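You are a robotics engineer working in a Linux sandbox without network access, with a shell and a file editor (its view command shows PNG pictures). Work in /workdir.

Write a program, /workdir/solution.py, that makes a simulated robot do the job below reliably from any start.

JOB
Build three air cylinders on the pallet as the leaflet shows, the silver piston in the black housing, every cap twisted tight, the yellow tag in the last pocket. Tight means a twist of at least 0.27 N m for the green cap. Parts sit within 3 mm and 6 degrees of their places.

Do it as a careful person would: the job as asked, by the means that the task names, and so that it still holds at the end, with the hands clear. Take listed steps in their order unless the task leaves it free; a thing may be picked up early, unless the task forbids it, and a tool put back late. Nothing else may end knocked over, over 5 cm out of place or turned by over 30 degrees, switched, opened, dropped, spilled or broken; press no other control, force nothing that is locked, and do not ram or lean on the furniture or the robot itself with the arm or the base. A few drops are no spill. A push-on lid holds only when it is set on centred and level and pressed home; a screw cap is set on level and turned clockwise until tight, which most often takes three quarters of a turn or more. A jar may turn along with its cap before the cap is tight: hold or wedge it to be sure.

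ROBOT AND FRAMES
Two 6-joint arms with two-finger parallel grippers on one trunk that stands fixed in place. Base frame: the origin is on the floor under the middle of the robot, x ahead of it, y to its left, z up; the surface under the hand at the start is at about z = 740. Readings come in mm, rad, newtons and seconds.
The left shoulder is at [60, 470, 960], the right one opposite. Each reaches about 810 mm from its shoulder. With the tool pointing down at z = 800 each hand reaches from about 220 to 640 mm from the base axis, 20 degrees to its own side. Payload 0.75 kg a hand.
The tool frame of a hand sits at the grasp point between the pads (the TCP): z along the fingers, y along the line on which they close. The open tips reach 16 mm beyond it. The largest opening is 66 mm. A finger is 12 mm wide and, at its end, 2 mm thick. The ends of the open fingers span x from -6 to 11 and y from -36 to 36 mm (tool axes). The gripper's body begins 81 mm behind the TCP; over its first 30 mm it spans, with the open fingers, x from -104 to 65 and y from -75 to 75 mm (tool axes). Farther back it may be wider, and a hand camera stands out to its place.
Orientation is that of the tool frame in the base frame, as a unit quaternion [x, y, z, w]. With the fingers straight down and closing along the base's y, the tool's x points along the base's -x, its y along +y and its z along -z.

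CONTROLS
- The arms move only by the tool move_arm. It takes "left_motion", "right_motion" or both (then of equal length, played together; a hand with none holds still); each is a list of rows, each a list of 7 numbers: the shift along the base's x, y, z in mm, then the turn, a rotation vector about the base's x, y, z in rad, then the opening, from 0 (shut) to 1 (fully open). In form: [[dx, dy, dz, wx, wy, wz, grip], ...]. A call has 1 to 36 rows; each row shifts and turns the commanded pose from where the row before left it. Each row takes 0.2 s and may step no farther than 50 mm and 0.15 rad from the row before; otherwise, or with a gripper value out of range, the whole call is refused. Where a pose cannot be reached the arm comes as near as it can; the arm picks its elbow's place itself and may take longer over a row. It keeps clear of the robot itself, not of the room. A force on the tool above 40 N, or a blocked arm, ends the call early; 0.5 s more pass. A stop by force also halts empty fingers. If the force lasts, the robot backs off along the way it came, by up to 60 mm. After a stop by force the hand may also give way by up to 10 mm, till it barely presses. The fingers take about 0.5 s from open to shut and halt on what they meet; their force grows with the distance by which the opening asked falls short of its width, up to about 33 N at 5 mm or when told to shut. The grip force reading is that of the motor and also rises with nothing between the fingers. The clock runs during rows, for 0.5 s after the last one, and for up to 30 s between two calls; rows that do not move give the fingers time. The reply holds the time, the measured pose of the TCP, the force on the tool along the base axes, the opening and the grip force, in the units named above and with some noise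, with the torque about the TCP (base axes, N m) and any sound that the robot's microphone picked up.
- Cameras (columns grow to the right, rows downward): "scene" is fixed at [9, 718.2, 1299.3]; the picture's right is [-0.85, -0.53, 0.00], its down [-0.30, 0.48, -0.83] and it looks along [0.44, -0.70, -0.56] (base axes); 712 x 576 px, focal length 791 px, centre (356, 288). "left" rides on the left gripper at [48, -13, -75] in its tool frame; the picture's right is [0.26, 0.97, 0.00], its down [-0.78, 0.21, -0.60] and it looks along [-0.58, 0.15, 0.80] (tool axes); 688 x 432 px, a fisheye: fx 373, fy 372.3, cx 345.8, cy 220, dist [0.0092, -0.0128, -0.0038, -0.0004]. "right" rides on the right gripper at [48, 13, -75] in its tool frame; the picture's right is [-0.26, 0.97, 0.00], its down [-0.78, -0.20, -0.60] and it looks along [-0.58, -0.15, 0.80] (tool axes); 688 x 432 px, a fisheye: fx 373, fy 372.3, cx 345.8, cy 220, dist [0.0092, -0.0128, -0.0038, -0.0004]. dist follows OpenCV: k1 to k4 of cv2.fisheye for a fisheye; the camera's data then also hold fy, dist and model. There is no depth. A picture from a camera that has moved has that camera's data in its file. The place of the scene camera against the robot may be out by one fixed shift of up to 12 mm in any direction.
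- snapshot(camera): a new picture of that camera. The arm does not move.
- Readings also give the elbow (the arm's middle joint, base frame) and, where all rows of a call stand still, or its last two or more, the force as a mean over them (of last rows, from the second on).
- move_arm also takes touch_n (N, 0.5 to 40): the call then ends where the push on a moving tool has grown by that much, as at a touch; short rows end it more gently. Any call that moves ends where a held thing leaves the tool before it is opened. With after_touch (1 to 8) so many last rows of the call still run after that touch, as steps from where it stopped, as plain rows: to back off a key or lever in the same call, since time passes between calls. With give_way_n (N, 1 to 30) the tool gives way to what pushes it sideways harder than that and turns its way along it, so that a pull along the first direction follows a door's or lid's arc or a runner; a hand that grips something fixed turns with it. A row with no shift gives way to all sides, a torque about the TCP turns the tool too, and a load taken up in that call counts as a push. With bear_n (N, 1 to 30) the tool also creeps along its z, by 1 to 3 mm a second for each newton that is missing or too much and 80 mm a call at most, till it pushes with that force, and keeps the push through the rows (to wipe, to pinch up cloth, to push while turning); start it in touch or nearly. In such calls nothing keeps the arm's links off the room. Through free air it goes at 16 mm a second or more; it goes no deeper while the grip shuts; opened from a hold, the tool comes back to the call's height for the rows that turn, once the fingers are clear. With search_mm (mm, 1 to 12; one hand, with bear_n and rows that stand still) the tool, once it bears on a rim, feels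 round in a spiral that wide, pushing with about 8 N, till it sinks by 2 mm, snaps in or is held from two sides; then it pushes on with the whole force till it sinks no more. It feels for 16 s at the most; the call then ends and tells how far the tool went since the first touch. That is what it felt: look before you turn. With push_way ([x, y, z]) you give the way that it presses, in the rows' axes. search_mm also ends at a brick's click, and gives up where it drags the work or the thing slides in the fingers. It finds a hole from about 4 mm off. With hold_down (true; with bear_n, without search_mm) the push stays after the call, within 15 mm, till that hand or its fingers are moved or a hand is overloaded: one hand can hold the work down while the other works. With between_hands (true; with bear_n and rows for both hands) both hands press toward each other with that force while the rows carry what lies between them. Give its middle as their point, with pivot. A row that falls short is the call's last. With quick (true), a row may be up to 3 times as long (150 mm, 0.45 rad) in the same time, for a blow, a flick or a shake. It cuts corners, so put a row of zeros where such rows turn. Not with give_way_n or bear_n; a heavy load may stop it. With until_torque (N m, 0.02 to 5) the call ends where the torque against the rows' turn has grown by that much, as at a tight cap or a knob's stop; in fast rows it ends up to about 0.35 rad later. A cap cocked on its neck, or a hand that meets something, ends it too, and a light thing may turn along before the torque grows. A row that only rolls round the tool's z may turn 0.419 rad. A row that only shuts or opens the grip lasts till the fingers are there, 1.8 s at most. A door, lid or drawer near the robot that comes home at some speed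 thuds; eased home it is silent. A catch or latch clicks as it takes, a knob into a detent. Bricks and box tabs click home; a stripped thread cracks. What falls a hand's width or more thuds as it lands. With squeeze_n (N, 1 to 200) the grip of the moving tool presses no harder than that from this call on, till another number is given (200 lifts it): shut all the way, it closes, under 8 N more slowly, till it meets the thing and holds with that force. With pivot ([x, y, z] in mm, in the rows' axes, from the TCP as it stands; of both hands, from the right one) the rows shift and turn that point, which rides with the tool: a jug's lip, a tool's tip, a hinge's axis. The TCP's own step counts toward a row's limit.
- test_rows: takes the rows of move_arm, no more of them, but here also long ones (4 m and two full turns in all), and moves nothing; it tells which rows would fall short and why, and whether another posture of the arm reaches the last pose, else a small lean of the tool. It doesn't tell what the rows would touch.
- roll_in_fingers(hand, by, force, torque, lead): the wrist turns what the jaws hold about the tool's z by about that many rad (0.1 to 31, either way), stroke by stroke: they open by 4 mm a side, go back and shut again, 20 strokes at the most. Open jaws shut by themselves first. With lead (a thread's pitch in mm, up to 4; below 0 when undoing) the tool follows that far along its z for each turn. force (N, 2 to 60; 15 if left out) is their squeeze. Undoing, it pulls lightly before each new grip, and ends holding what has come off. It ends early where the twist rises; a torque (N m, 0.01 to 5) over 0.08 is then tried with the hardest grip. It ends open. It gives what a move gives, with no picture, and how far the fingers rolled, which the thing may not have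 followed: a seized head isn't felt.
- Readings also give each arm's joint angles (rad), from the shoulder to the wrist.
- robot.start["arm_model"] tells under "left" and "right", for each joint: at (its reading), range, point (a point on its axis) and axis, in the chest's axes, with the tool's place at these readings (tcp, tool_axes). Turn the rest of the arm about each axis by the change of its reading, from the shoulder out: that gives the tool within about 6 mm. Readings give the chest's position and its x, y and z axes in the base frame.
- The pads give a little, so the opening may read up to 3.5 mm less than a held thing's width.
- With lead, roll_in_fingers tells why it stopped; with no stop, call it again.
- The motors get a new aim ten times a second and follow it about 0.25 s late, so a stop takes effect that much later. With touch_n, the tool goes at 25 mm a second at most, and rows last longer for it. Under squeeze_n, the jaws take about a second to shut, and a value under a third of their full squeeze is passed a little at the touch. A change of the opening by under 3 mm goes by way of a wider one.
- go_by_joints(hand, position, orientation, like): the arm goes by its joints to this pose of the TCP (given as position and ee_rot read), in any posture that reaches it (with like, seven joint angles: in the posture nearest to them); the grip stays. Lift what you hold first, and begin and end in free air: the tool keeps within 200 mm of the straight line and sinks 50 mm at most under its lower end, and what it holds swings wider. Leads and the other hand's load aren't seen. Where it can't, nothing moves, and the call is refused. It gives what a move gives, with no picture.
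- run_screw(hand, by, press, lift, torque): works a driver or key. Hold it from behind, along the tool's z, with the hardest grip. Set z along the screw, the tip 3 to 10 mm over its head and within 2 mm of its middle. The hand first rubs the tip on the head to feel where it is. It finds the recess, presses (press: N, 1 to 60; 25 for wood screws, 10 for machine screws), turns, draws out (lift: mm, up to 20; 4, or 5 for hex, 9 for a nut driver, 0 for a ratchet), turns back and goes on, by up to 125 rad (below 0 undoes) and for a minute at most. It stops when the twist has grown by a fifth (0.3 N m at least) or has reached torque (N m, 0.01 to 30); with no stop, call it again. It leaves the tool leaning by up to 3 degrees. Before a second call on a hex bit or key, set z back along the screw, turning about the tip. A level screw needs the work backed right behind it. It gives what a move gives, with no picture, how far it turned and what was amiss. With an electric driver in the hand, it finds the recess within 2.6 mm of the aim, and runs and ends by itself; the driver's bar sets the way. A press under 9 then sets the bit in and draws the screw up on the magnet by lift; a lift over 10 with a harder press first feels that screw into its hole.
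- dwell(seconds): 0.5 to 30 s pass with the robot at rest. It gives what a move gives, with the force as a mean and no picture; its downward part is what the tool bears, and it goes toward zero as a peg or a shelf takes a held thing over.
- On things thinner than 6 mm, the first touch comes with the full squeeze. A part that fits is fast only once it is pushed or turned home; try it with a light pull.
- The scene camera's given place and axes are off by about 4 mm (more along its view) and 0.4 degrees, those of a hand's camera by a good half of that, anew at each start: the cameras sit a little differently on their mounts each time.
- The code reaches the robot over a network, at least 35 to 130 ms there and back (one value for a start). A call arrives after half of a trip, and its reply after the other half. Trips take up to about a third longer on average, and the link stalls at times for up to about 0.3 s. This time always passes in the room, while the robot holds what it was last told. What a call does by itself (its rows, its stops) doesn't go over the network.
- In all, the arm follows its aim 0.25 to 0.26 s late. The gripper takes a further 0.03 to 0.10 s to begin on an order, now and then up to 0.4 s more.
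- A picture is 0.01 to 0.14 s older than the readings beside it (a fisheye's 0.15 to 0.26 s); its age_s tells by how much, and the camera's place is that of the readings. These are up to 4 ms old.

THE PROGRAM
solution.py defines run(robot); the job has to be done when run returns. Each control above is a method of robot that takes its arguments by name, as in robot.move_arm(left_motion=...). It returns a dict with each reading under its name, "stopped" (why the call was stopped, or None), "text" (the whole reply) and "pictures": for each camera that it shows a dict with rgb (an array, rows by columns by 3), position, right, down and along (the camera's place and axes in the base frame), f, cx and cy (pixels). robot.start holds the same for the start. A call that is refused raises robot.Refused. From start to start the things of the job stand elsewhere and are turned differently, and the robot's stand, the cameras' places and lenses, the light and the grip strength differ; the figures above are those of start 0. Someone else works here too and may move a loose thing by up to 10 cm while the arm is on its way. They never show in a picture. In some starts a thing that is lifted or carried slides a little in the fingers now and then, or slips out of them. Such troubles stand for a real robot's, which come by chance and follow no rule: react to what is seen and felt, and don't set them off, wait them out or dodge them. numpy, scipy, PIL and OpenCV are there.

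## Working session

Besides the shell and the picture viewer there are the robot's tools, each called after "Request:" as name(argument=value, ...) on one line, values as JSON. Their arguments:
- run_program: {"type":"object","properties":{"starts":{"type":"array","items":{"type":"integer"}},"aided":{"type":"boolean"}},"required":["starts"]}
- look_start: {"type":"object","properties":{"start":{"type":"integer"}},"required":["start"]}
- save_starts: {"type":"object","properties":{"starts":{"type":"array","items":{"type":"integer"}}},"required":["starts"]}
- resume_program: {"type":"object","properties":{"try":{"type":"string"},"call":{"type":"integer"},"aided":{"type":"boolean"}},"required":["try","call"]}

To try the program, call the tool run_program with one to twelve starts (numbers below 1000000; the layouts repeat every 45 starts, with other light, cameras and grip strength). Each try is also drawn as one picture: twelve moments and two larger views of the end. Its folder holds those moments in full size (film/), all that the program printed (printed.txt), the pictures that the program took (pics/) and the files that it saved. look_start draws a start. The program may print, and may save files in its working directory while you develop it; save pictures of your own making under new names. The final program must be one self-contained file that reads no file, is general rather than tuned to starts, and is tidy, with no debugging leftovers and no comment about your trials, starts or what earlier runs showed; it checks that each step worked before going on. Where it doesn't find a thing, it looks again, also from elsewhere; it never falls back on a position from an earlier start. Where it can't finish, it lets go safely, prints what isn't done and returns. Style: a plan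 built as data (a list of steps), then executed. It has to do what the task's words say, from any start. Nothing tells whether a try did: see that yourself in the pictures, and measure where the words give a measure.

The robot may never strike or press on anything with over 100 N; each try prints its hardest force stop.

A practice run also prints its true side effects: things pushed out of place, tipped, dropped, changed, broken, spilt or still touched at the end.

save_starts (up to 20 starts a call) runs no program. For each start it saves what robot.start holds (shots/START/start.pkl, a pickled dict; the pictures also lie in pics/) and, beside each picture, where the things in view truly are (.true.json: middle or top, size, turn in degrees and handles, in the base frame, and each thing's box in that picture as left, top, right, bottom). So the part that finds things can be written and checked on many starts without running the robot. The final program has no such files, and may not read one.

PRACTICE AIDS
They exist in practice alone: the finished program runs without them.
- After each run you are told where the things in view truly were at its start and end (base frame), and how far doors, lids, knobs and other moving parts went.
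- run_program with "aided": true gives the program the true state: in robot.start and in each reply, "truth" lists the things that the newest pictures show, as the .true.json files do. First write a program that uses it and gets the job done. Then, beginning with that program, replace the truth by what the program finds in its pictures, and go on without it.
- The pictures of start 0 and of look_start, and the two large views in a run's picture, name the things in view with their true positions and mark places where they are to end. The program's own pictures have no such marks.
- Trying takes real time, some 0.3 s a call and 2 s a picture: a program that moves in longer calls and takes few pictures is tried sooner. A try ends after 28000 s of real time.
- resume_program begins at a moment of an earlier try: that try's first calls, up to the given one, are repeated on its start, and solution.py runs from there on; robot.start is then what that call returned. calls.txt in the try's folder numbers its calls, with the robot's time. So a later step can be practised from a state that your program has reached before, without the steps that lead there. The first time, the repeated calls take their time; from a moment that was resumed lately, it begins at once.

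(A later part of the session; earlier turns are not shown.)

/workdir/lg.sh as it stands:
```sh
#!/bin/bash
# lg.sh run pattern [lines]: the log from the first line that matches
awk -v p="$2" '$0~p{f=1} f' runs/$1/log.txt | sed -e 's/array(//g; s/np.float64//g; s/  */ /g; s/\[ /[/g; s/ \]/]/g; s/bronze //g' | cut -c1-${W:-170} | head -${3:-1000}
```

Request:
run_program(starts=[19,43,20,14,44,21,22,23,24,28,30,34], aided=true)

```text
start 19: the program ran to its end; ended at 1064 s after 686 calls; force stops 0; side effects: none; picture: runs/038_start19/film.png
truly, at the start (base frame, mm): assembly pallet middle [440.0, 104.0, 757.0], turned -87.0 degrees; red housing middle [547.0, 242.0, 752.0], turned 147.0 degrees; black piston middle [324.0, -98.0, 750.0], turned -175.0 degrees; bronze spring middle [278.0, -21.0, 762.0], turned -103.0 degrees; black housing middle [258.0, 118.0, 752.0], turned -179.0 degrees; silver piston middle [370.0, 27.0, 746.0], turned 21.0 degrees; bronze spring middle [571.0, -13.0, 748.0], turned 97.0 degrees; silver housing middle [323.0, 160.0, 752.0], turned -116.0 degrees; black piston middle [571.0, -100.0, 750.0], turned 67.0 degrees; bronze spring middle [340.0, 104.0, 748.0], turned -74.0 degrees; yellow data tag middle [516.0, 310.0, 749.0], turned -89.0 degrees; green cap middle [294.0, 289.0, 765.0], turned -99.0 degrees; green cap middle [365.0, 277.0, 765.0], turned -99.0 degrees; green cap middle [436.0, 265.0, 765.0], turned -99.0 degrees; piston holder middle [384.0, -38.0, 750.0], turned -89.0 degrees; cap holder middle [365.0, 277.0, 752.0], turned -99.0 degrees
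truly, at the end (base frame, mm): assembly pallet middle [438.0, 103.0, 757.0], turned -86.0 degrees; red housing middle [469.0, 164.0, 783.0], turned 146.0 degrees; black piston middle [469.0, 164.0, 784.0], turned -160.0 degrees; black housing middle [476.0, 46.0, 783.0], turned -74.0 degrees; silver housing middle [408.0, 41.0, 783.0], turned -114.0 degrees; yellow data tag middle [399.0, 161.0, 780.0], turned -89.0 degrees; green cap middle [408.0, 41.0, 796.0], turned 79.0 degrees; green cap middle [476.0, 46.0, 796.0], turned -72.0 degrees; green cap middle [469.0, 164.0, 796.0], turned -94.0 degrees; cap holder middle [365.0, 277.0, 752.0], turned -99.0 degrees; red t-shirt middle [483.0, 468.0, 764.0]; white breadboard middle [560.0, -573.0, 746.0], turned -90.0 degrees
fit the spring (front right pocket): the spring is no longer under the hand

start 43: the program ran to its end; ended at 1300 s after 813 calls; force stops 0; side effects: none; picture: runs/038_start43/film.png
truly, at the start (base frame, mm): assembly pallet middle [427.0, 10.0, 757.0], turned -88.0 degrees; red housing middle [321.0, -11.0, 752.0], turned -93.0 degrees; black piston middle [404.0, -205.0, 750.0], turned 105.0 degrees; bronze spring middle [561.0, 10.0, 748.0], turned 153.0 degrees; black housing middle [237.0, 9.0, 752.0], turned -120.0 degrees; silver piston middle [463.0, -86.0, 746.0], turned 134.0 degrees; bronze spring middle [425.0, -176.0, 747.0], turned -2.0 degrees; silver housing middle [261.0, 133.0, 752.0], turned -115.0 degrees; black piston middle [520.0, -73.0, 750.0], turned -146.0 degrees; bronze spring middle [556.0, -189.0, 748.0], turned 7.0 degrees; yellow data tag middle [278.0, 198.0, 749.0], turned -89.0 degrees; green cap middle [398.0, 144.0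, 765.0], turned -88.0 degrees; green cap middle [470.0, 146.0, 765.0], turned -88.0 degrees; green cap middle [542.0, 149.0, 765.0], turned -88.0 degrees; piston holder middle [362.0, -130.0, 750.0], turned -90.0 degrees; cap holder middle [470.0, 146.0, 752.0], turned -88.0 degrees
truly, at the end (base frame, mm): assembly pallet middle [427.0, 10.0, 757.0], turned -88.0 degrees; red housing middle [461.0, 70.0, 783.0], turned -126.0 degrees; yellow data tag middle [278.0, 198.0, 749.0], turned -89.0 degrees; green cap middle [464.0, -48.0, 796.0], turned -44.0 degrees; green cap middle [461.0, 70.0, 796.0], turned -66.0 degrees; red t-shirt middle [483.0, 368.0, 764.0]; piston holder middle [362.0, -130.0, 750.0], turned -90.0 degrees; cap holder middle [470.0, 146.0, 752.0], turned -88.0 degrees
the cap turns but does not take; trying again
tighten the cylinder (front right pocket): the right arm was stopped: stopped in row 8 (right hand): the held thing left the tool; the commanded pose is now the measured one
tighten the cylinder (front right pocket): no cylinder could be taken where one had been seen
tighten the cylinder (front right pocket): no cylinder could be taken where one had been seen
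tighten the cylinder (front right pocket): no cylinder could be taken where one had been seen
tighten the cylinder (front right pocket): no cylinder could be taken where one had been seen
tighten the cylinder (front right pocket): no cylinder could be taken where one had been seen
tighten the cylinder (front right pocket): no cylinder could be taken where one had been seen
tighten the cylinder (front right pocket): no cylinder could be taken where one had been seen
not done: tighten the cylinder (front right pocket)
not done: fit the yellow tag (front left pocket)

start 20: the program ran to its end; ended at 1067 s after 691 calls; force stops 0; side effects: none; picture: runs/038_start20/film.png
truly, at the start (base frame, mm): assembly pallet middle [410.0, 81.0, 757.0], turned -91.0 degrees; red housing middle [272.0, 64.0, 752.0], turned -115.0 degrees; black piston middle [331.0, -51.0, 750.0], turned 28.0 degrees; bronze spring middle [517.0, 15.0, 748.0], turned 83.0 degrees; black housing middle [279.0, -7.0, 752.0], turned -82.0 degrees; silver piston middle [545.0, 111.0, 750.0], turned 156.0 degrees; bronze spring middle [568.0, -49.0, 748.0], turned -116.0 degrees; silver housing middle [292.0, 151.0, 752.0], turned -95.0 degrees; black piston middle [451.0, -166.0, 747.0], turned -131.0 degrees; bronze spring middle [526.0, -134.0, 748.0], turned -55.0 degrees; yellow data tag middle [252.0, 224.0, 749.0], turned -108.0 degrees; green cap middle [362.0, 242.0, 765.0], turned -78.0 degrees; green cap middle [432.0, 256.0, 765.0], turned -78.0 degrees; green cap middle [503.0, 271.0, 765.0], turned -78.0 degrees; piston holder middle [363.0, -102.0, 750.0], turned -89.0 degrees; cap holder middle [432.0, 256.0, 752.0], turned -78.0 degrees
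truly, at the end (base frame, mm): assembly pallet middle [409.0, 82.0, 757.0], turned -90.0 degrees; red housing middle [444.0, 141.0, 783.0], turned -114.0 degrees; black housing middle [445.0, 22.0, 783.0], turned -97.0 degrees; silver housing middle [375.0, 22.0, 783.0], turned -70.0 degrees; yellow data tag middle [374.0, 142.0, 780.0], turned -93.0 degrees; green cap middle [444.0, 141.0, 796.0], turned -115.0 degrees; green cap middle [445.0, 22.0, 796.0], turned 11.0 degrees; green cap middle [375.0, 22.0, 796.0], turned 49.0 degrees; red t-shirt middle [483.0, 418.0, 764.0]; cap holder middle [432.0, 257.0, 752.0], turned -79.0 degrees; piston holder middle [363.0, -102.0, 750.0], turned -89.0 degrees; white breadboard middle [560.0, -623.0, 746.0], turned -90.0 degrees
fit the silver housing (front right pocket): the silver housing is no longer under the hand
fit the silver housing (front right pocket): no silver housing could be taken where one had been seen
the cap turns but does not take; trying again

start 14: the program ran to its end; ended at 1048 s after 730 calls; force stops 0; side effects: none; picture: runs/038_start14/film.png
truly, at the start (base frame, mm): assembly pallet middle [430.0, -40.0, 757.0], turned -90.0 degrees; red housing middle [563.0, -111.0, 752.0], turned 90.0 degrees; black piston middle [332.0, 44.0, 750.0], turned 6.0 degrees; bronze spring middle [563.0, -56.0, 748.0], turned 173.0 degrees; black housing middle [322.0, -15.0, 752.0], turned -161.0 degrees; silver piston middle [423.0, -204.0, 764.0], turned 74.0 degrees; bronze spring middle [570.0, -171.0, 748.0], turned -165.0 degrees; silver housing middle [235.0, -14.0, 752.0], turned -67.0 degrees; black piston middle [326.0, -100.0, 750.0], turned -27.0 degrees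; bronze spring middle [304.0, -235.0, 762.0], turned -161.0 degrees; yellow data tag middle [264.0, 148.0, 749.0], turned -124.0 degrees; green cap middle [368.0, 133.0, 765.0], turned -71.0 degrees; green cap middle [436.0, 156.0, 765.0], turned -71.0 degrees; green cap middle [504.0, 179.0, 765.0], turned -71.0 degrees; piston holder middle [384.0, -216.0, 750.0], turned -88.0 degrees; cap holder middle [436.0, 156.0, 752.0], turned -71.0 degrees
truly, at the end (base frame, mm): assembly pallet middle [430.0, -41.0, 757.0], turned -91.0 degrees; red housing middle [467.0, 18.0, 783.0], turned 99.0 degrees; black housing middle [464.0, -101.0, 783.0], turned -84.0 degrees; silver housing middle [395.0, -100.0, 783.0], turned -68.0 degrees; yellow data tag middle [395.0, 19.0, 780.0], turned -50.0 degrees; green cap middle [467.0, 18.0, 796.0], turned -151.0 degrees; green cap middle [464.0, -101.0, 796.0], turned 140.0 degrees; green cap middle [395.0, -100.0, 796.0], turned 38.0 degrees; red t-shirt middle [483.0, 318.0, 764.0]; piston holder middle [384.0, -216.0, 750.0], turned -88.0 degrees; cap holder middle [436.0, 156.0, 752.0], turned -71.0 degrees
the cap turns but does not take; trying again
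the cap turns but does not take; trying again
fit the yellow tag (front left pocket): no yellow tag could be taken where one had been seen

start 44: the program ran to its end; ended at 1098 s after 733 calls; force stops 0; side effects: none; picture: runs/038_start44/film.png
truly, at the start (base frame, mm): assembly pallet middle [380.0, 60.0, 757.0], turned -90.0 degrees; red housing middle [237.0, -7.0, 752.0], turned -77.0 degrees; black piston middle [463.0, -155.0, 747.0], turned 7.0 degrees; bronze spring middle [474.0, 67.0, 748.0], turned -138.0 degrees; black housing middle [503.0, -11.0, 752.0], turned 157.0 degrees; silver piston middle [391.0, -59.0, 750.0], turned 9.0 degrees; bronze spring middle [509.0, 99.0, 748.0], turned -98.0 degrees; silver housing middle [264.0, 123.0, 752.0], turned -97.0 degrees; black piston middle [336.0, -154.0, 750.0], turned 98.0 degrees; bronze spring middle [507.0, -94.0, 748.0], turned 54.0 degrees; yellow data tag middle [497.0, 206.0, 749.0], turned 11.0 degrees; green cap middle [214.0, 216.0, 765.0], turned -75.0 degrees; green cap middle [283.0, 234.0, 765.0], turned -75.0 degrees; green cap middle [353.0, 253.0, 765.0], turned -75.0 degrees; piston holder middle [340.0, -95.0, 750.0], turned -90.0 degrees; cap holder middle [283.0, 234.0, 752.0], turned -75.0 degrees
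truly, at the end (base frame, mm): assembly pallet middle [380.0, 60.0, 757.0], turned -90.0 degrees; red housing middle [416.0, 118.0, 783.0], turned -82.0 degrees; silver housing middle [344.0, 1.0, 783.0], turned -96.0 degrees; yellow data tag middle [345.0, 118.0, 780.0], turned 11.0 degrees; green cap middle [344.0, 1.0, 796.0], turned -96.0 degrees; green cap middle [415.0, 0.0, 796.0], turned 99.0 degrees; green cap middle [416.0, 118.0, 796.0], turned -175.0 degrees; red t-shirt middle [433.0, 418.0, 764.0]; cap holder middle [283.0, 235.0, 752.0], turned -75.0 degrees; piston holder middle [340.0, -95.0, 750.0], turned -90.0 degrees; white breadboard middle [510.0, -623.0, 746.0], turned -90.0 degrees
fit the black piston (front right pocket): no black piston could be taken where one had been seen
the cap turns but does not take; trying again
the cap has stopped without growing tighter first; trying again

start 21: the program ran to its end; ended at 1053 s after 677 calls; force stops 0; side effects: none; picture: runs/038_start21/film.png
truly, at the start (base frame, mm): assembly pallet middle [432.0, 12.0, 757.0], turned -93.0 degrees; red housing middle [318.0, 35.0, 752.0], turned 65.0 degrees; black piston middle [342.0, -187.0, 750.0], turned 23.0 degrees; bronze spring middle [553.0, -98.0, 748.0], turned 77.0 degrees; black housing middle [305.0, -42.0, 752.0], turned -94.0 degrees; silver piston middle [310.0, -97.0, 750.0], turned 10.0 degrees; bronze spring middle [405.0, -110.0, 748.0], turned 118.0 degrees; silver housing middle [238.0, 50.0, 752.0], turned -71.0 degrees; black piston middle [448.0, -121.0, 764.0], turned -70.0 degrees; bronze spring middle [564.0, -3.0, 748.0], turned 0.0 degrees; yellow data tag middle [271.0, 196.0, 749.0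], turned -119.0 degrees; green cap middle [389.0, 205.0, 765.0], turned -93.0 degrees; green cap middle [461.0, 201.0, 765.0], turned -93.0 degrees; green cap middle [533.0, 198.0, 765.0], turned -93.0 degrees; piston holder middle [390.0, -145.0, 750.0], turned -90.0 degrees; cap holder middle [461.0, 201.0, 752.0], turned -93.0 degrees
truly, at the end (base frame, mm): assembly pallet middle [432.0, 13.0, 757.0], turned -92.0 degrees; red housing middle [468.0, 71.0, 783.0], turned 66.0 degrees; black piston middle [394.0, -46.0, 784.0], turned 31.0 degrees; silver housing middle [394.0, -45.0, 783.0], turned -71.0 degrees; yellow data tag middle [400.0, 73.0, 780.0], turned -120.0 degrees; green cap middle [465.0, -48.0, 796.0], turned 138.0 degrees; green cap middle [468.0, 71.0, 796.0], turned 171.0 degrees; green cap middle [394.0, -45.0, 796.0], turned 170.0 degrees; red t-shirt middle [483.0, 368.0, 764.0]; cap holder middle [461.0, 202.0, 752.0], turned -93.0 degrees; piston holder middle [390.0, -145.0, 750.0], turned -90.0 degrees
the cap turns but does not take; trying again

start 22: the program ran to its end; ended at 1032 s after 684 calls; force stops 0; side effects: none; picture: runs/038_start22/film.png
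truly, at the start (base frame, mm): assembly pallet middle [430.0, 10.0, 757.0], turned -90.0 degrees; red housing middle [277.0, 41.0, 752.0], turned -79.0 degrees; black piston middle [317.0, -34.0, 750.0], turned 77.0 degrees; bronze spring middle [534.0, -89.0, 748.0], turned 155.0 degrees; black housing middle [250.0, -19.0, 752.0], turned -88.0 degrees; silver piston middle [539.0, 56.0, 750.0], turned 97.0 degrees; bronze spring middle [369.0, -166.0, 762.0], turned -153.0 degrees; silver housing middle [266.0, 106.0, 752.0], turned -67.0 degrees; black piston middle [291.0, -213.0, 750.0], turned 127.0 degrees; bronze spring middle [334.0, -103.0, 748.0], turned 124.0 degrees; yellow data tag middle [573.0, -21.0, 749.0], turned 58.0 degrees; green cap middle [285.0, 192.0, 765.0], turned -93.0 degrees; green cap middle [357.0, 188.0, 765.0], turned -93.0 degrees; green cap middle [429.0, 185.0, 765.0], turned -93.0 degrees; cap holder middle [357.0, 188.0, 752.0], turned -93.0 degrees; piston holder middle [390.0, -145.0, 750.0], turned -90.0 degrees
truly, at the end (base frame, mm): assembly pallet middle [429.0, 7.0, 757.0], turned -90.0 degrees; black housing middle [463.0, -53.0, 783.0], turned -57.0 degrees; silver housing middle [394.0, -53.0, 783.0], turned 110.0 degrees; green cap middle [394.0, -53.0, 796.0], turned 111.0 degrees; green cap middle [463.0, -53.0, 796.0], turned -92.0 degrees; red t-shirt middle [483.0, 368.0, 764.0]; cap holder middle [356.0, 188.0, 752.0], turned -93.0 degrees; piston holder middle [390.0, -145.0, 750.0], turned -90.0 degrees
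fit the black housing (back right pocket): no black housing could be taken where one had been seen
the cap has stopped without growing tighter first; trying again

start 23: the program ran to its end; ended at 1021 s after 664 calls; force stops 0; side effects: none; picture: runs/038_start23/film.png
truly, at the start (base frame, mm): assembly pallet middle [447.0, 18.0, 757.0], turned -93.0 degrees; red housing middle [305.0, 10.0, 752.0], turned -90.0 degrees; black piston middle [422.0, -189.0, 750.0], turned 142.0 degrees; bronze spring middle [573.0, -173.0, 748.0], turned 145.0 degrees; black housing middle [275.0, -52.0, 752.0], turned -153.0 degrees; silver piston middle [571.0, 21.0, 750.0], turned -84.0 degrees; bronze spring middle [307.0, 52.0, 748.0], turned 179.0 degrees; silver housing middle [231.0, 18.0, 752.0], turned -87.0 degrees; black piston middle [377.0, -107.0, 750.0], turned -52.0 degrees; bronze spring middle [561.0, -218.0, 748.0], turned 40.0 degrees; yellow data tag middle [374.0, 268.0, 749.0], turned -89.0 degrees; green cap middle [341.0, 190.0, 765.0], turned -85.0 degrees; green cap middle [412.0, 196.0, 765.0], turned -85.0 degrees; green cap middle [484.0, 202.0, 765.0], turned -85.0 degrees; cap holder middle [412.0, 196.0, 752.0], turned -85.0 degrees; piston holder middle [390.0, -145.0, 750.0], turned -90.0 degrees
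truly, at the end (base frame, mm): assembly pallet middle [447.0, 19.0, 757.0], turned -93.0 degrees; red housing middle [485.0, 77.0, 783.0], turned 26.0 degrees; black piston middle [485.0, 77.0, 784.0], turned 62.0 degrees; black housing middle [479.0, -42.0, 783.0], turned -93.0 degrees; bronze spring middle [487.0, 76.0, 786.0], turned 7.0 degrees; silver housing middle [409.0, -38.0, 783.0], turned -87.0 degrees; yellow data tag middle [415.0, 81.0, 780.0], turned -89.0 degrees; green cap middle [479.0, -42.0, 796.0], turned 149.0 degrees; green cap middle [409.0, -38.0, 796.0], turned 153.0 degrees; green cap middle [485.0, 77.0, 796.0], turned -30.0 degrees; red t-shirt middle [483.0, 368.0, 764.0]; cap holder middle [412.0, 197.0, 752.0], turned -85.0 degrees; piston holder middle [390.0, -145.0, 750.0], turned -90.0 degrees

start 24: the program ran to its end; ended at 1107 s after 703 calls; force stops 0; side effects: none; picture: runs/038_start24/film.png
truly, at the start (base frame, mm): assembly pallet middle [500.0, 62.0, 757.0], turned -88.0 degrees; red housing middle [388.0, 89.0, 752.0], turned -85.0 degrees; black piston middle [363.0, -16.0, 750.0], turned -32.0 degrees; bronze spring middle [517.0, -94.0, 762.0], turned -180.0 degrees; black housing middle [300.0, 42.0, 752.0], turned -76.0 degrees; silver piston middle [600.0, 53.0, 750.0], turned -132.0 degrees; bronze spring middle [349.0, -60.0, 762.0], turned -176.0 degrees; silver housing middle [293.0, 141.0, 752.0], turned -66.0 degrees; black piston middle [529.0, -141.0, 750.0], turned 12.0 degrees; bronze spring middle [430.0, -84.0, 762.0], turned 177.0 degrees; yellow data tag middle [407.0, 309.0, 749.0], turned -91.0 degrees; green cap middle [417.0, 211.0, 765.0], turned -84.0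 degrees; green cap middle [489.0, 219.0, 765.0], turned -84.0 degrees; green cap middle [560.0, 227.0, 765.0], turned -84.0 degrees; piston holder middle [437.0, -80.0, 750.0], turned -90.0 degrees; cap holder middle [489.0, 219.0, 752.0], turned -84.0 degrees
truly, at the end (base frame, mm): assembly pallet middle [500.0, 62.0, 757.0], turned -89.0 degrees; red housing middle [534.0, 122.0, 783.0], turned -147.0 degrees; black piston middle [534.0, 123.0, 784.0], turned -35.0 degrees; black housing middle [535.0, 3.0, 783.0], turned 28.0 degrees; bronze spring middle [534.0, 123.0, 786.0], turned 156.0 degrees; silver housing middle [465.0, 3.0, 783.0], turned 172.0 degrees; yellow data tag middle [464.0, 121.0, 780.0], turned -91.0 degrees; green cap middle [465.0, 3.0, 796.0], turned -69.0 degrees; green cap middle [534.0, 122.0, 796.0], turned -176.0 degrees; green cap middle [535.0, 3.0, 796.0], turned 156.0 degrees; red t-shirt middle [533.0, 418.0, 764.0]; cap holder middle [488.0, 220.0, 752.0], turned -83.0 degrees; piston holder middle [437.0, -80.0, 750.0], turned -90.0 degrees

start 28: the program ran to its end; ended at 1005 s after 663 calls; force stops 0; side effects: none; picture: runs/038_start28/film.png
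truly, at the start (base frame, mm): assembly pallet middle [380.0, 60.0, 757.0], turned -90.0 degrees; red housing middle [236.0, 61.0, 752.0], turned 69.0 degrees; black piston middle [230.0, -111.0, 764.0], turned -24.0 degrees; bronze spring middle [510.0, -131.0, 748.0], turned 77.0 degrees; black housing middle [208.0, -9.0, 752.0], turned -85.0 degrees; silver piston middle [473.0, 53.0, 750.0], turned 87.0 degrees; bronze spring middle [342.0, -56.0, 748.0], turned -39.0 degrees; silver housing middle [275.0, -25.0, 752.0], turned -91.0 degrees; black piston middle [289.0, 143.0, 750.0], turned -174.0 degrees; bronze spring middle [289.0, -139.0, 748.0], turned 16.0 degrees; yellow data tag middle [240.0, 294.0, 749.0], turned -55.0 degrees; green cap middle [303.0, 198.0, 765.0], turned -90.0 degrees; green cap middle [375.0, 199.0, 765.0], turned -90.0 degrees; green cap middle [447.0, 199.0, 765.0], turned -90.0 degrees; cap holder middle [375.0, 199.0, 752.0], turned -90.0 degrees; piston holder middle [329.0, -105.0, 750.0], turned -91.0 degrees
truly, at the end (base frame, mm): assembly pallet middle [379.0, 60.0, 757.0], turned -90.0 degrees; red housing middle [415.0, 120.0, 783.0], turned 79.0 degrees; black housing middle [415.0, 1.0, 783.0], turned -53.0 degrees; silver housing middle [345.0, 1.0, 783.0], turned -98.0 degrees; yellow data tag middle [343.0, 119.0, 780.0], turned -57.0 degrees; green cap middle [345.0, 1.0, 796.0], turned -100.0 degrees; green cap middle [415.0, 120.0, 796.0], turned 1.0 degrees; green cap middle [415.0, 1.0, 796.0], turned -155.0 degrees; red t-shirt middle [433.0, 418.0, 764.0]; cap holder middle [375.0, 200.0, 752.0], turned -91.0 degrees; piston holder middle [329.0, -105.0, 750.0], turned -91.0 degrees; white breadboard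 middle [510.0, -623.0, 746.0], turned -90.0 degrees
the cap turns but does not take; trying again

start 30: the program ran to its end; ended at 1067 s after 702 calls; force stops 0; side effects: none; picture: runs/038_start30/film.png
truly, at the start (base frame, mm): assembly pallet middle [480.0, -40.0, 757.0], turned -90.0 degrees; red housing middle [331.0, -73.0, 752.0], turned 31.0 degrees; black piston middle [461.0, -150.0, 750.0], turned 177.0 degrees; bronze spring middle [355.0, -131.0, 748.0], turned -89.0 degrees; black housing middle [588.0, -45.0, 752.0], turned -5.0 degrees; silver piston middle [625.0, -256.0, 750.0], turned 105.0 degrees; bronze spring middle [485.0, -247.0, 748.0], turned -65.0 degrees; silver housing middle [345.0, 27.0, 752.0], turned -73.0 degrees; black piston middle [575.0, 54.0, 750.0], turned 12.0 degrees; bronze spring middle [573.0, -248.0, 748.0], turned 157.0 degrees; yellow data tag middle [300.0, 146.0, 749.0], turned -118.0 degrees; green cap middle [421.0, 163.0, 765.0], turned -93.0 degrees; green cap middle [493.0, 159.0, 765.0], turned -93.0 degrees; green cap middle [565.0, 156.0, 765.0], turned -93.0 degrees; piston holder middle [440.0, -195.0, 750.0], turned -90.0 degrees; cap holder middle [493.0, 159.0, 752.0], turned -93.0 degrees
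truly, at the end (base frame, mm): assembly pallet middle [480.0, -40.0, 757.0], turned -90.0 degrees; red housing middle [515.0, 20.0, 783.0], turned 32.0 degrees; bronze spring middle [516.0, 21.0, 786.0], turned -19.0 degrees; black housing middle [516.0, -98.0, 783.0], turned 7.0 degrees; silver housing middle [446.0, -98.0, 783.0], turned -27.0 degrees; black piston middle [515.0, 20.0, 784.0], turned 53.0 degrees; yellow data tag middle [444.0, 20.0, 780.0], turned -13.0 degrees; green cap middle [515.0, 20.0, 796.0], turned 137.0 degrees; green cap middle [516.0, -98.0, 796.0], turned -159.0 degrees; green cap middle [446.0, -98.0, 796.0], turned 63.0 degrees; red t-shirt middle [533.0, 318.0, 764.0]; piston holder middle [440.0, -195.0, 750.0], turned -90.0 degrees; cap holder middle [493.0, 159.0, 752.0], turned -93.0 degrees
fit the spring (back left pocket): the spring is no longer under the hand
fit the spring (back left pocket): no spring could be taken where one had been seen
fit the green cap (back left pocket): no green cap could be taken where one had been seen

start 34: the program ran to its end; ended at 844 s after 407 calls; force stops 0; side effects: none; picture: runs/038_start34/film.png
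truly, at the start (base frame, mm): assembly pallet middle [435.0, 25.0, 757.0], turned -96.0 degrees; red housing middle [277.0, -11.0, 752.0], turned -105.0 degrees; black piston middle [329.0, -163.0, 764.0], turned -74.0 degrees; bronze spring middle [506.0, -105.0, 748.0], turned 90.0 degrees; black housing middle [282.0, -76.0, 752.0], turned 90.0 degrees; silver piston middle [537.0, -8.0, 750.0], turned 161.0 degrees; bronze spring middle [558.0, -39.0, 748.0], turned -112.0 degrees; silver housing middle [307.0, 79.0, 752.0], turned 173.0 degrees; black piston middle [533.0, -226.0, 744.0], turned 160.0 degrees; bronze spring middle [547.0, 138.0, 748.0], turned 60.0 degrees; yellow data tag middle [239.0, 79.0, 749.0], turned -87.0 degrees; green cap middle [334.0, 174.0, 765.0], turned -82.0 degrees; green cap middle [405.0, 184.0, 765.0], turned -82.0 degrees; green cap middle [477.0, 194.0, 765.0], turned -82.0 degrees; cap holder middle [405.0, 184.0, 752.0], turned -82.0 degrees; piston holder middle [389.0, -153.0, 750.0], turned -93.0 degrees
truly, at the end (base frame, mm): assembly pallet middle [435.0, 25.0, 757.0], turned -96.0 degrees; red housing middle [477.0, 80.0, 783.0], turned -104.0 degrees; black piston middle [476.0, 80.0, 784.0], turned -71.0 degrees; bronze spring middle [506.0, -105.0, 748.0], turned 90.0 degrees; black housing middle [464.0, -37.0, 783.0], turned 120.0 degrees; silver piston middle [463.0, -38.0, 784.0], turned -162.0 degrees; bronze spring middle [558.0, -39.0, 748.0], turned -112.0 degrees; silver housing middle [377.0, -32.0, 787.0], turned -127.0 degrees; black piston middle [533.0, -226.0, 744.0], turned 160.0 degrees; bronze spring middle [547.0, 138.0, 748.0], turned 60.0 degrees; yellow data tag middle [239.0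, 79.0, 749.0], turned -87.0 degrees; green cap middle [334.0, 174.0, 765.0], turned -82.0 degrees; green cap middle [405.0, 184.0, 765.0], turned -82.0 degrees; green cap middle [477.0, 194.0, 765.0], turned -82.0 degrees; red t-shirt middle [483.0, 368.0, 764.0]; cap holder middle [405.0, 184.0, 752.0], turned -82.0 degrees
fit the black piston (front right pocket): no black piston could be taken where one had been seen
fit the black piston (front right pocket): no black piston could be taken where one had been seen
fit the black piston (front right pocket): no black piston could be taken where one had been seen
fit the black piston (front right pocket): no black piston could be taken where one had been seen
fit the black piston (front right pocket): no black piston could be taken where one had been seen
fit the black piston (front right pocket): no black piston could be taken where one had been seen
fit the black piston (front right pocket): no black piston could be taken where one had been seen
fit the black piston (front right pocket): no black piston could be taken where one had been seen
not done: fit the black piston (front right pocket)
not done: fit the spring (back left pocket)
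not done: fit the spring (back right pocket)
not done: fit the spring (front right pocket)
not done: fit the green cap (back left pocket)
not done: tighten the cylinder (back left pocket)
not done: fit the green cap (back right pocket)
not done: tighten the cylinder (back right pocket)
not done: fit the green cap (front right pocket)
not done: tighten the cylinder (front right pocket)
not done: fit the yellow tag (front left pocket)
```

```bash
cd /workdir && ./lg.sh 038_start43 'tighten the cylinder .front right' 70; echo; ./lg.sh 038_start34 'fit the silver housing' 90
```

```text
===== tighten the cylinder (front right pocket) call 627 sim 1022 real 1968
627 plan cylinder 0.1 right [15. 0. 15. 0.] None
 sight cylinder 0.72 ([393.91, -50.52, 785.4]), [0. , 0.81, 0.]), 0) spring [396, -50, 786] y-89.0 t0 | silver housing [394, -50, 783] y-7.0 t0 | black piston [395, -50, 
 capped 0.72 75 76 [-1.43 0.01 2.76 3.18 4.72 -0.] THETA 0 dz 16 tilt 0 5 housing yaw -7.0
 refine 75 76 [-0.92 -0.34 2.73 0. 0. 0.] [392.99 -50.86 788.13]
 capped 0.70 74 76 [-0.38 0.41 0.65 3.24 4.89 0.] THETA 0 dz 16 tilt 0 5 housing yaw -7.0
 refine 74 76 [0.16 0.06 0.62 0. 0. 0.] [393.14 -50.8 788.74]
634 pick error [0.32 -1.52 -1.16] opening 52.8
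635 shut 38.7 [3.14 0.07 31.86]
637 SETBACK the right arm was stopped: stopped in row 8 (right hand): the held thing left the tool; the commanded pose is now the measured one
loose
loose
680 SETBACK no cylinder could be taken where one had been seen
loose
702 SETBACK no cylinder could be taken where one had been seen
loose
724 SETBACK no cylinder could be taken where one had been seen
loose
746 SETBACK no cylinder could be taken where one had been seen
loose
768 SETBACK no cylinder could be taken where one had been seen
loose
790 SETBACK no cylinder could be taken where one had been seen
loose
812 SETBACK no cylinder could be taken where one had been seen
GAVE UP call 813 sim 1300 real 2376

===== fit the silver housing (front right pocket) call 81 sim 152 real 554
81 plan silver housing 1.4 right [60. 10. 60. 10.] None
 sight silver housing 0.54 ([312.31, 76.75, 752.5]), [-0.81, -1.62, 0.]), 0) silver housing [307, 79, 752] y173.0 t0
 refine 126 158 [0.61 0.43 -0.78 -0. -0.02 -0.] [312.92 77.18 751.72]
 refine 105 158 [-0.06 0.06 0.82 0.05 -0.04 0.] [312.85 77.23 752.54]
87 pick error [-0.32 -1.14 -0.71] opening 49.7
88 shut 38.6 [6.74 0.01 30.55]
 pocket (38, 38) 0.50 44 47 [0.01 -0.07 0.2] [440.47 23.46 263.46]
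 held silver housing 0.56 88 139 [-0.89 -0.22 0.16 0.39 -0.17 -0.07] [5.84 -0.21 30.71]
 lined True [-0.16 -0.08 0.]
 sunk [-0.89 -0.85 -0.61] [-8.5 -10.8 5.2] lean 10
98 pushed silver housing [-0.01 0.46 -4.33] [-8.4 -9.1 4.4]
104 check silver housing (57, 57) 0.50 104 145 [0.39 0.29 -0.4 -0.66 -0.46 -0.] 1.00 silver housing [394, -30, 783] y-127.0 t0
RESULT True silver housing [394, -30, 783] y-127.0 t0
===== fit the black piston (back left pocket) call 104 sim 184 real 606
104 plan black piston 5.8 left [-90. 40. -90. 40.] None
 sight black piston 0.67 ([333.25, -165.87, 764.5]), [0. , -3.25, 0.]), 0) black piston [329, -163, 764] y-74.0 t0
 refine 37 45 [-0.19 -0.5 0.03 -0.01 0. 0.] [333.06 -166.38 764.53]
 refine 22 45 [-0.18 -0.19 0.04 -0. -0. -0.] [332.88 -166.56 764.57]
114 pick error [-0.26 0.35 -1.09] opening 17.9
115 shut 6.8 [15.59 0.15 26.99]
 pocket (30, 38) 0.66 149 166 [-0.14 -2.04 -0.3] [440.46 23.27 263.43]
 held black piston 0.55 21 30 [-0.89 0.41 0.64 -0.44 -0.22 0.36] [14.7 0.56 27.63]
VARIANT {}
 lined True [-0.05 -0.06 0.]
 sunk [0.7 0.06 -0.13] [-7.7 5.7 6.6] lean 40
129 check black piston (46, 53) 0.67 127 167 [-0.3 0.43 0.88 1.05 -0.06 0.] 1.00 red housing [477, 80, 783] y-104.0 t0 | black piston [476, 80, 784] y-71.0 t0
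RESULT True red housing [477, 80, 783] y-104.0 t0 | black piston [476, 80, 784] y-71.0 t0
===== fit the silver piston (back right pocket) call 129 sim 225 real 665
129 plan silver piston 8.3 left [-30. 30. -45. 30.] None
 sight silver piston 0.41 ([542.81, -11.39, 750.5]), [0. , -3.25, 0.]), 0) silver piston [537, -8, 750] y161.0 t0
 refine 64 120 [0.19 0.79 -0.02 0. -0.02 0.] [542.99 -10.6 750.48]
131 plan silver piston 8.5 right [45. 30. 90. 30.] None
 sight silver piston 0.46 ([542.99, -8.98, 750.5]), [0. , 1.62, 0.02]), 0) silver piston [537, -8, 750] y161.0 t0
 refine 84 121 [0.1 -0.05 -0.04 0.03 -0.02 -0.] [543.09 -9.03 750.46]
 refine 64 122 [0.55 0.26 -0.06 0.02 -0.03 -0.] [543.63 -8.77 750.4]
138 pick error [-1.52 -0.3 -2.35] opening 16.4
139 shut 6.6 [12.88 -0.02 27.11]
 pocket (69, 69) 0.47 125 166 [-0.18 1.65 -0.51] [440.51 22.92 263.43]
 held silver piston 0.41 53 80 [-1.03 -0.43 0.61 0.06 0.14 -0.04] [11.85 -0.44 27.72]
 lined True [-0.01 0.08 0.]
 sunk [1.96 0.63 -0.31] [-5.8 -5.1 3.9] lean 30
151 check silver piston None 0.48 119 166 [0.55 1.02 -1.05 -1.06 -0.52 0.] 1.00 black housing [464, -37, 783] y120.0 t0 | silver piston [463, -38, 784] y-162.0 t0
RESULT True black housing [464, -37, 783] y120.0 t0 | silver piston [463, -38, 784] y-162.0 t0
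===== fit the black piston (front right pocket) call 151 sim 261 real 720
151 no plan black piston
 sight black piston 0.72 ([537. , -228.46, 744.07]), [0. , -1.15, 0.]), 124) black piston [533, -226, 744] y160.0 t124
 refine 38 46 [-0.25 -0.1 -0.01 1.02 -0.03 0.32] [536.8 -228.45 743.91]
153 no plan black piston
 sight black piston 0.70 ([535.99, -228.79, 744.07]), [-0.81, -0.34, 0.16]), 124) black piston [533, -226, 744] y160.0 t124
 refine 40 43 [0.21 0.02 -0.02 1.87 -0.05 0.55] [536.29 -228.57 743.77]
155 no plan black piston
 sight black piston 0.71 ([536.29, -228.1 , 744.07]), [0. , 0.48, 0.3]), 124) black piston [533, -226, 744] y160.0 t124
 refine 40 48 [0.27 -0.38 -0.01 1.45 -0.04 0.42] [536.63 -228.33 743.84]
157 no plan black piston
 sight black piston 0.64 ([533.5 , -227.04, 744.07]), [-3.13, 1.29, 0.22]), 124) black piston [533, -226, 744] y160.0 t124
 refine 26 40 [0.84 0.38 -0.01 -0.27 0.23 -2.12] [533.99 -226.68 744.1]
loose 
 black piston [536.25 -227.03 744.07] tilt 124 0.51
182 SETBACK no black piston could be taken where one had been seen
182 no plan black piston
 sight black piston 0.73 ([536.25, -228.18, 744.07]), [0. , -1.15, 0.]), 124) black piston [533, -226, 744] y160.0 t124
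 refine 38 45 [0.19 -0.27 -0.01 1.12 -0.05 0.5] [536.52 -228.33 743.89]
185 no plan black piston
 sight black piston 0.72 ([536.52, -227.86, 744.07]), [0. , 0.48, 0.18]), 124) black piston [533, -226, 744] y160.0 t124
 refine 35 43 [0.01 -0.54 -0. 0.93 0.04 -0.39] [536.46 -228.3 743.93]
187 no plan black piston
 sight black piston 0.73 ([536.46, -228.63, 744.07]), [0. , -0.34, 0.14]), 124) black piston [533, -226, 744] y160.0 t124
 refine 40 48 [0.15 -0.1 -0. 1.31 -0.02 0.19] [536.64 -228.59 743.87]
189 no plan black piston
 sight black piston 0.64 ([541.85, -222.34, 746.69]), [5.21, 6.25, 2.82]), 108) black piston [533, -226, 744] y160.0 t124
 refine 14 29 [0.64 -0.5 0.01 -0.04 -0.04 -0.27] [542.47 -222.88 746.71]
loose 
 black piston [536.03 -227.81 744.07] tilt 124 0.30
214 SETBACK no black piston could be taken where one had been seen
214 no plan black piston
 sight black piston 0.74 ([536.85, -228.15, 744.07]), [0.81, -0.34, 0.]), 124) black piston [533, -226, 744] y160.0 t124
 refine 38 45 [-0.07 -0.31 -0. 0.94 -0.09 0.91] [536.92 -228.36 743.92]
217 no plan black piston
 sight black piston 0.69 ([536.11, -227.88, 744.07]), [-0.81, 0.48, 0.15]), 124) black piston [533, -226, 744] y160.0 t124
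 refine 36 43 [0.32 -0.64 -0. 1.24 0.04 -0.45] [536.36 -228.4 743.88]
219 no plan black piston
 sight black piston 0.72 ([537.17, -228.73, 744.07]), [0.81, -0.34, 0.19]), 124) black piston [533, -226, 744] y160.0 t124
 refine 40 48 [-0.36 0. -0.01 1.28 -0.04 0.42] [536.88 -228.6 743.87]
221 no plan black piston
 sight black piston 0.55 ([538.62, -230.47, 744.07]), [1.75, -1.88, 0.2]), 124) black piston [533, -226, 744] y160.0 t124
 refine 15 26 [0.73 0.5 0. -0.3 0.36 -3.77] [538.76 -230.13 744.1]
loose 
 black piston [537.1 -226.96 744.07] tilt 124 0.18
246 SETBACK no black piston could be taken where one had been seen
```

View /workdir/runs/038_start43/film.png

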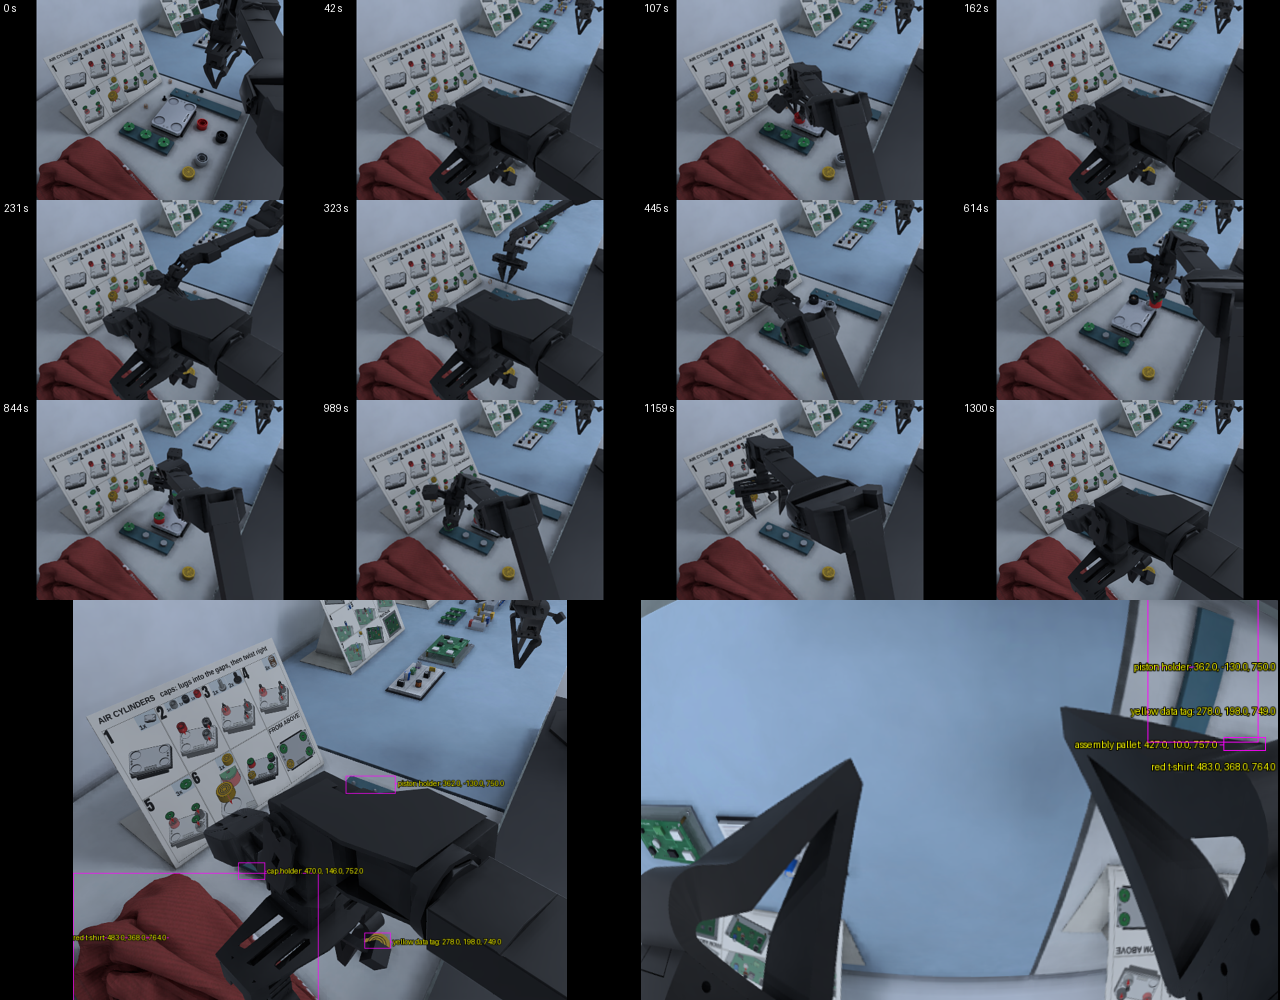

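```bash
cd /workdir && cat mont.py; cat rp.py; ls runs/038_start43/pics | tail -130 | head -40; sed -n 630,642p runs/038_start43/calls.txt | cut -c1-300
```

```text
import sys,cv2,numpy as np
def mont(files,out,cols=3,scale=1.0,labels=None):
    ims=[]
    for i,f in enumerate(files):
        im=cv2.imread(f) if isinstance(f,str) else f.copy()
        if scale!=1: im=cv2.resize(im,None,fx=scale,fy=scale,interpolation=cv2.INTER_AREA if scale<1 else cv2.INTER_CUBIC)
        if labels: cv2.putText(im,str(labels[i]),(5,18),0,0.6,(0,255,255),2)
        ims.append(im)
    h=max(i.shape[0] for i in ims); w=max(i.shape[1] for i in ims)
    rows=(len(ims)+cols-1)//cols
    M=np.zeros((rows*h,cols*w,3),np.uint8)
    for i,im in enumerate(ims):
        M[i//cols*h:i//cols*h+im.shape[0],i%cols*w:i%cols*w+im.shape[1]]=im
    cv2.imwrite(out,M)
def crop(f,cx,cy,r,k=5,gain=1.0,gamma=1.0):
    im=cv2.imread(f) if isinstance(f,str) else f
    im=cv2.copyMakeBorder(im,r,r,r,r,cv2.BORDER_CONSTANT)[int(cy):int(cy)+2*r,int(cx):int(cx)+2*r]
    im=cv2.resize(im,None,fx=k,fy=k,interpolation=cv2.INTER_CUBIC)
    return np.clip(255*(im/255*gain)**gamma,0,255).astype(np.uint8)
"""rp.py: replays a recorded try offline through the current program; hooks get called on the way"""
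import lib, dev, sys, numpy as np
from lib import *
from mont import *
def replay(run,upto=10**6,quiet=True):
    out=[]
    dev.log=(lambda *a: None) if quiet else print
    def start(robot): dev.R=dev.Rec(None,(run,upto),save=False); return dev.R
    dev.start=start
    try: lib.run(None)
    except dev.End: pass
def draw(v,kind,frame,r=45,k=4,im=None,c=None,colour=(0,255,0)):
    c=v.project(kind.middle(frame)).astype(int) if c is None else c
    im=crop(v.rgb[...,::-1].copy(),*c,r,k,1.15,0.75) if im is None else im
    for p in projected_outline(v,kind.outline(carry(inverse(frame),v.eye)),frame)[1]:
        cv2.circle(im,tuple(np.int32(((p-c+r+0.5)*k-0.5)*16)),14,colour,-1,cv2.LINE_AA,4)
    return im
import pickle,glob
KIND={k.name:k for k in(RED_HOUSING,BLACK_HOUSING,SILVER_HOUSING,BLACK_PISTON,SILVER_PISTON,CAP,SPRING,TAG,CYLINDER)}
def kept(pattern,tag=None,kind=None):
    for f in sorted(glob.glob(f'/workdir/runs/{pattern}/kept.pkl')):
        fh=open(f,'rb')
        while True:
            try: t,n,d,k,truth=pickle.load(fh)
            except EOFError: break
            if (tag and t not in tag) or (kind and k.get('kind') not in kind): continue
            rgb=cv2.imdecode(d['rgb'],1); c=d['camera']
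            v=View(dict(rgb=rgb,right=c[:3,0],down=c[:3,1],along=c[:3,2],position=c[:3,3],f=d['focal'][0],fy=d['focal'][1],cx=d['centre'][0],cy=d['centre'][1],dist=d['dist']))
            v.free=np.unpackbits(d['free']).reshape(rgb.shape[:2]).astype(bool); v.tool=d['tool']; v.n=n; v.run=f.split('/')[-2]; v.tag=t; v.truth=truth; v.k=k
            yield v
724_left.json
724_left.png
726_left.json
726_left.png
728_left.json
728_left.png
730_left.json
730_left.png
733_left.json
733_left.png
736_right.json
736_right.png
738_right.json
738_right.png
740_right.json
740_right.png
742_right.json
742_right.png
744_right.json
744_right.png
747_left.json
747_left.png
749_left.json
749_left.png
751_left.json
751_left.png
753_left.json
753_left.png
755_left.json
755_left.png
758_right.json
758_right.png
760_right.json
760_right.png
762_right.json
762_right.png
764_right.json
764_right.png
766_right.json
766_right.png
630 1030.2 s snapshot
631 1031.8 s move_arm
632 1032.0 s snapshot
633 1034.2 s move_arm
634 1035.0 s move_arm
635 1036.5 s move_arm
636 1038.0 s move_arm
637 1040.2 s move_arm
638 1042.5 s move_arm
639 1042.6 s snapshot
640 1044.8 s move_arm
641 1044.9 s snapshot
642 1047.4 s move_arm
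```

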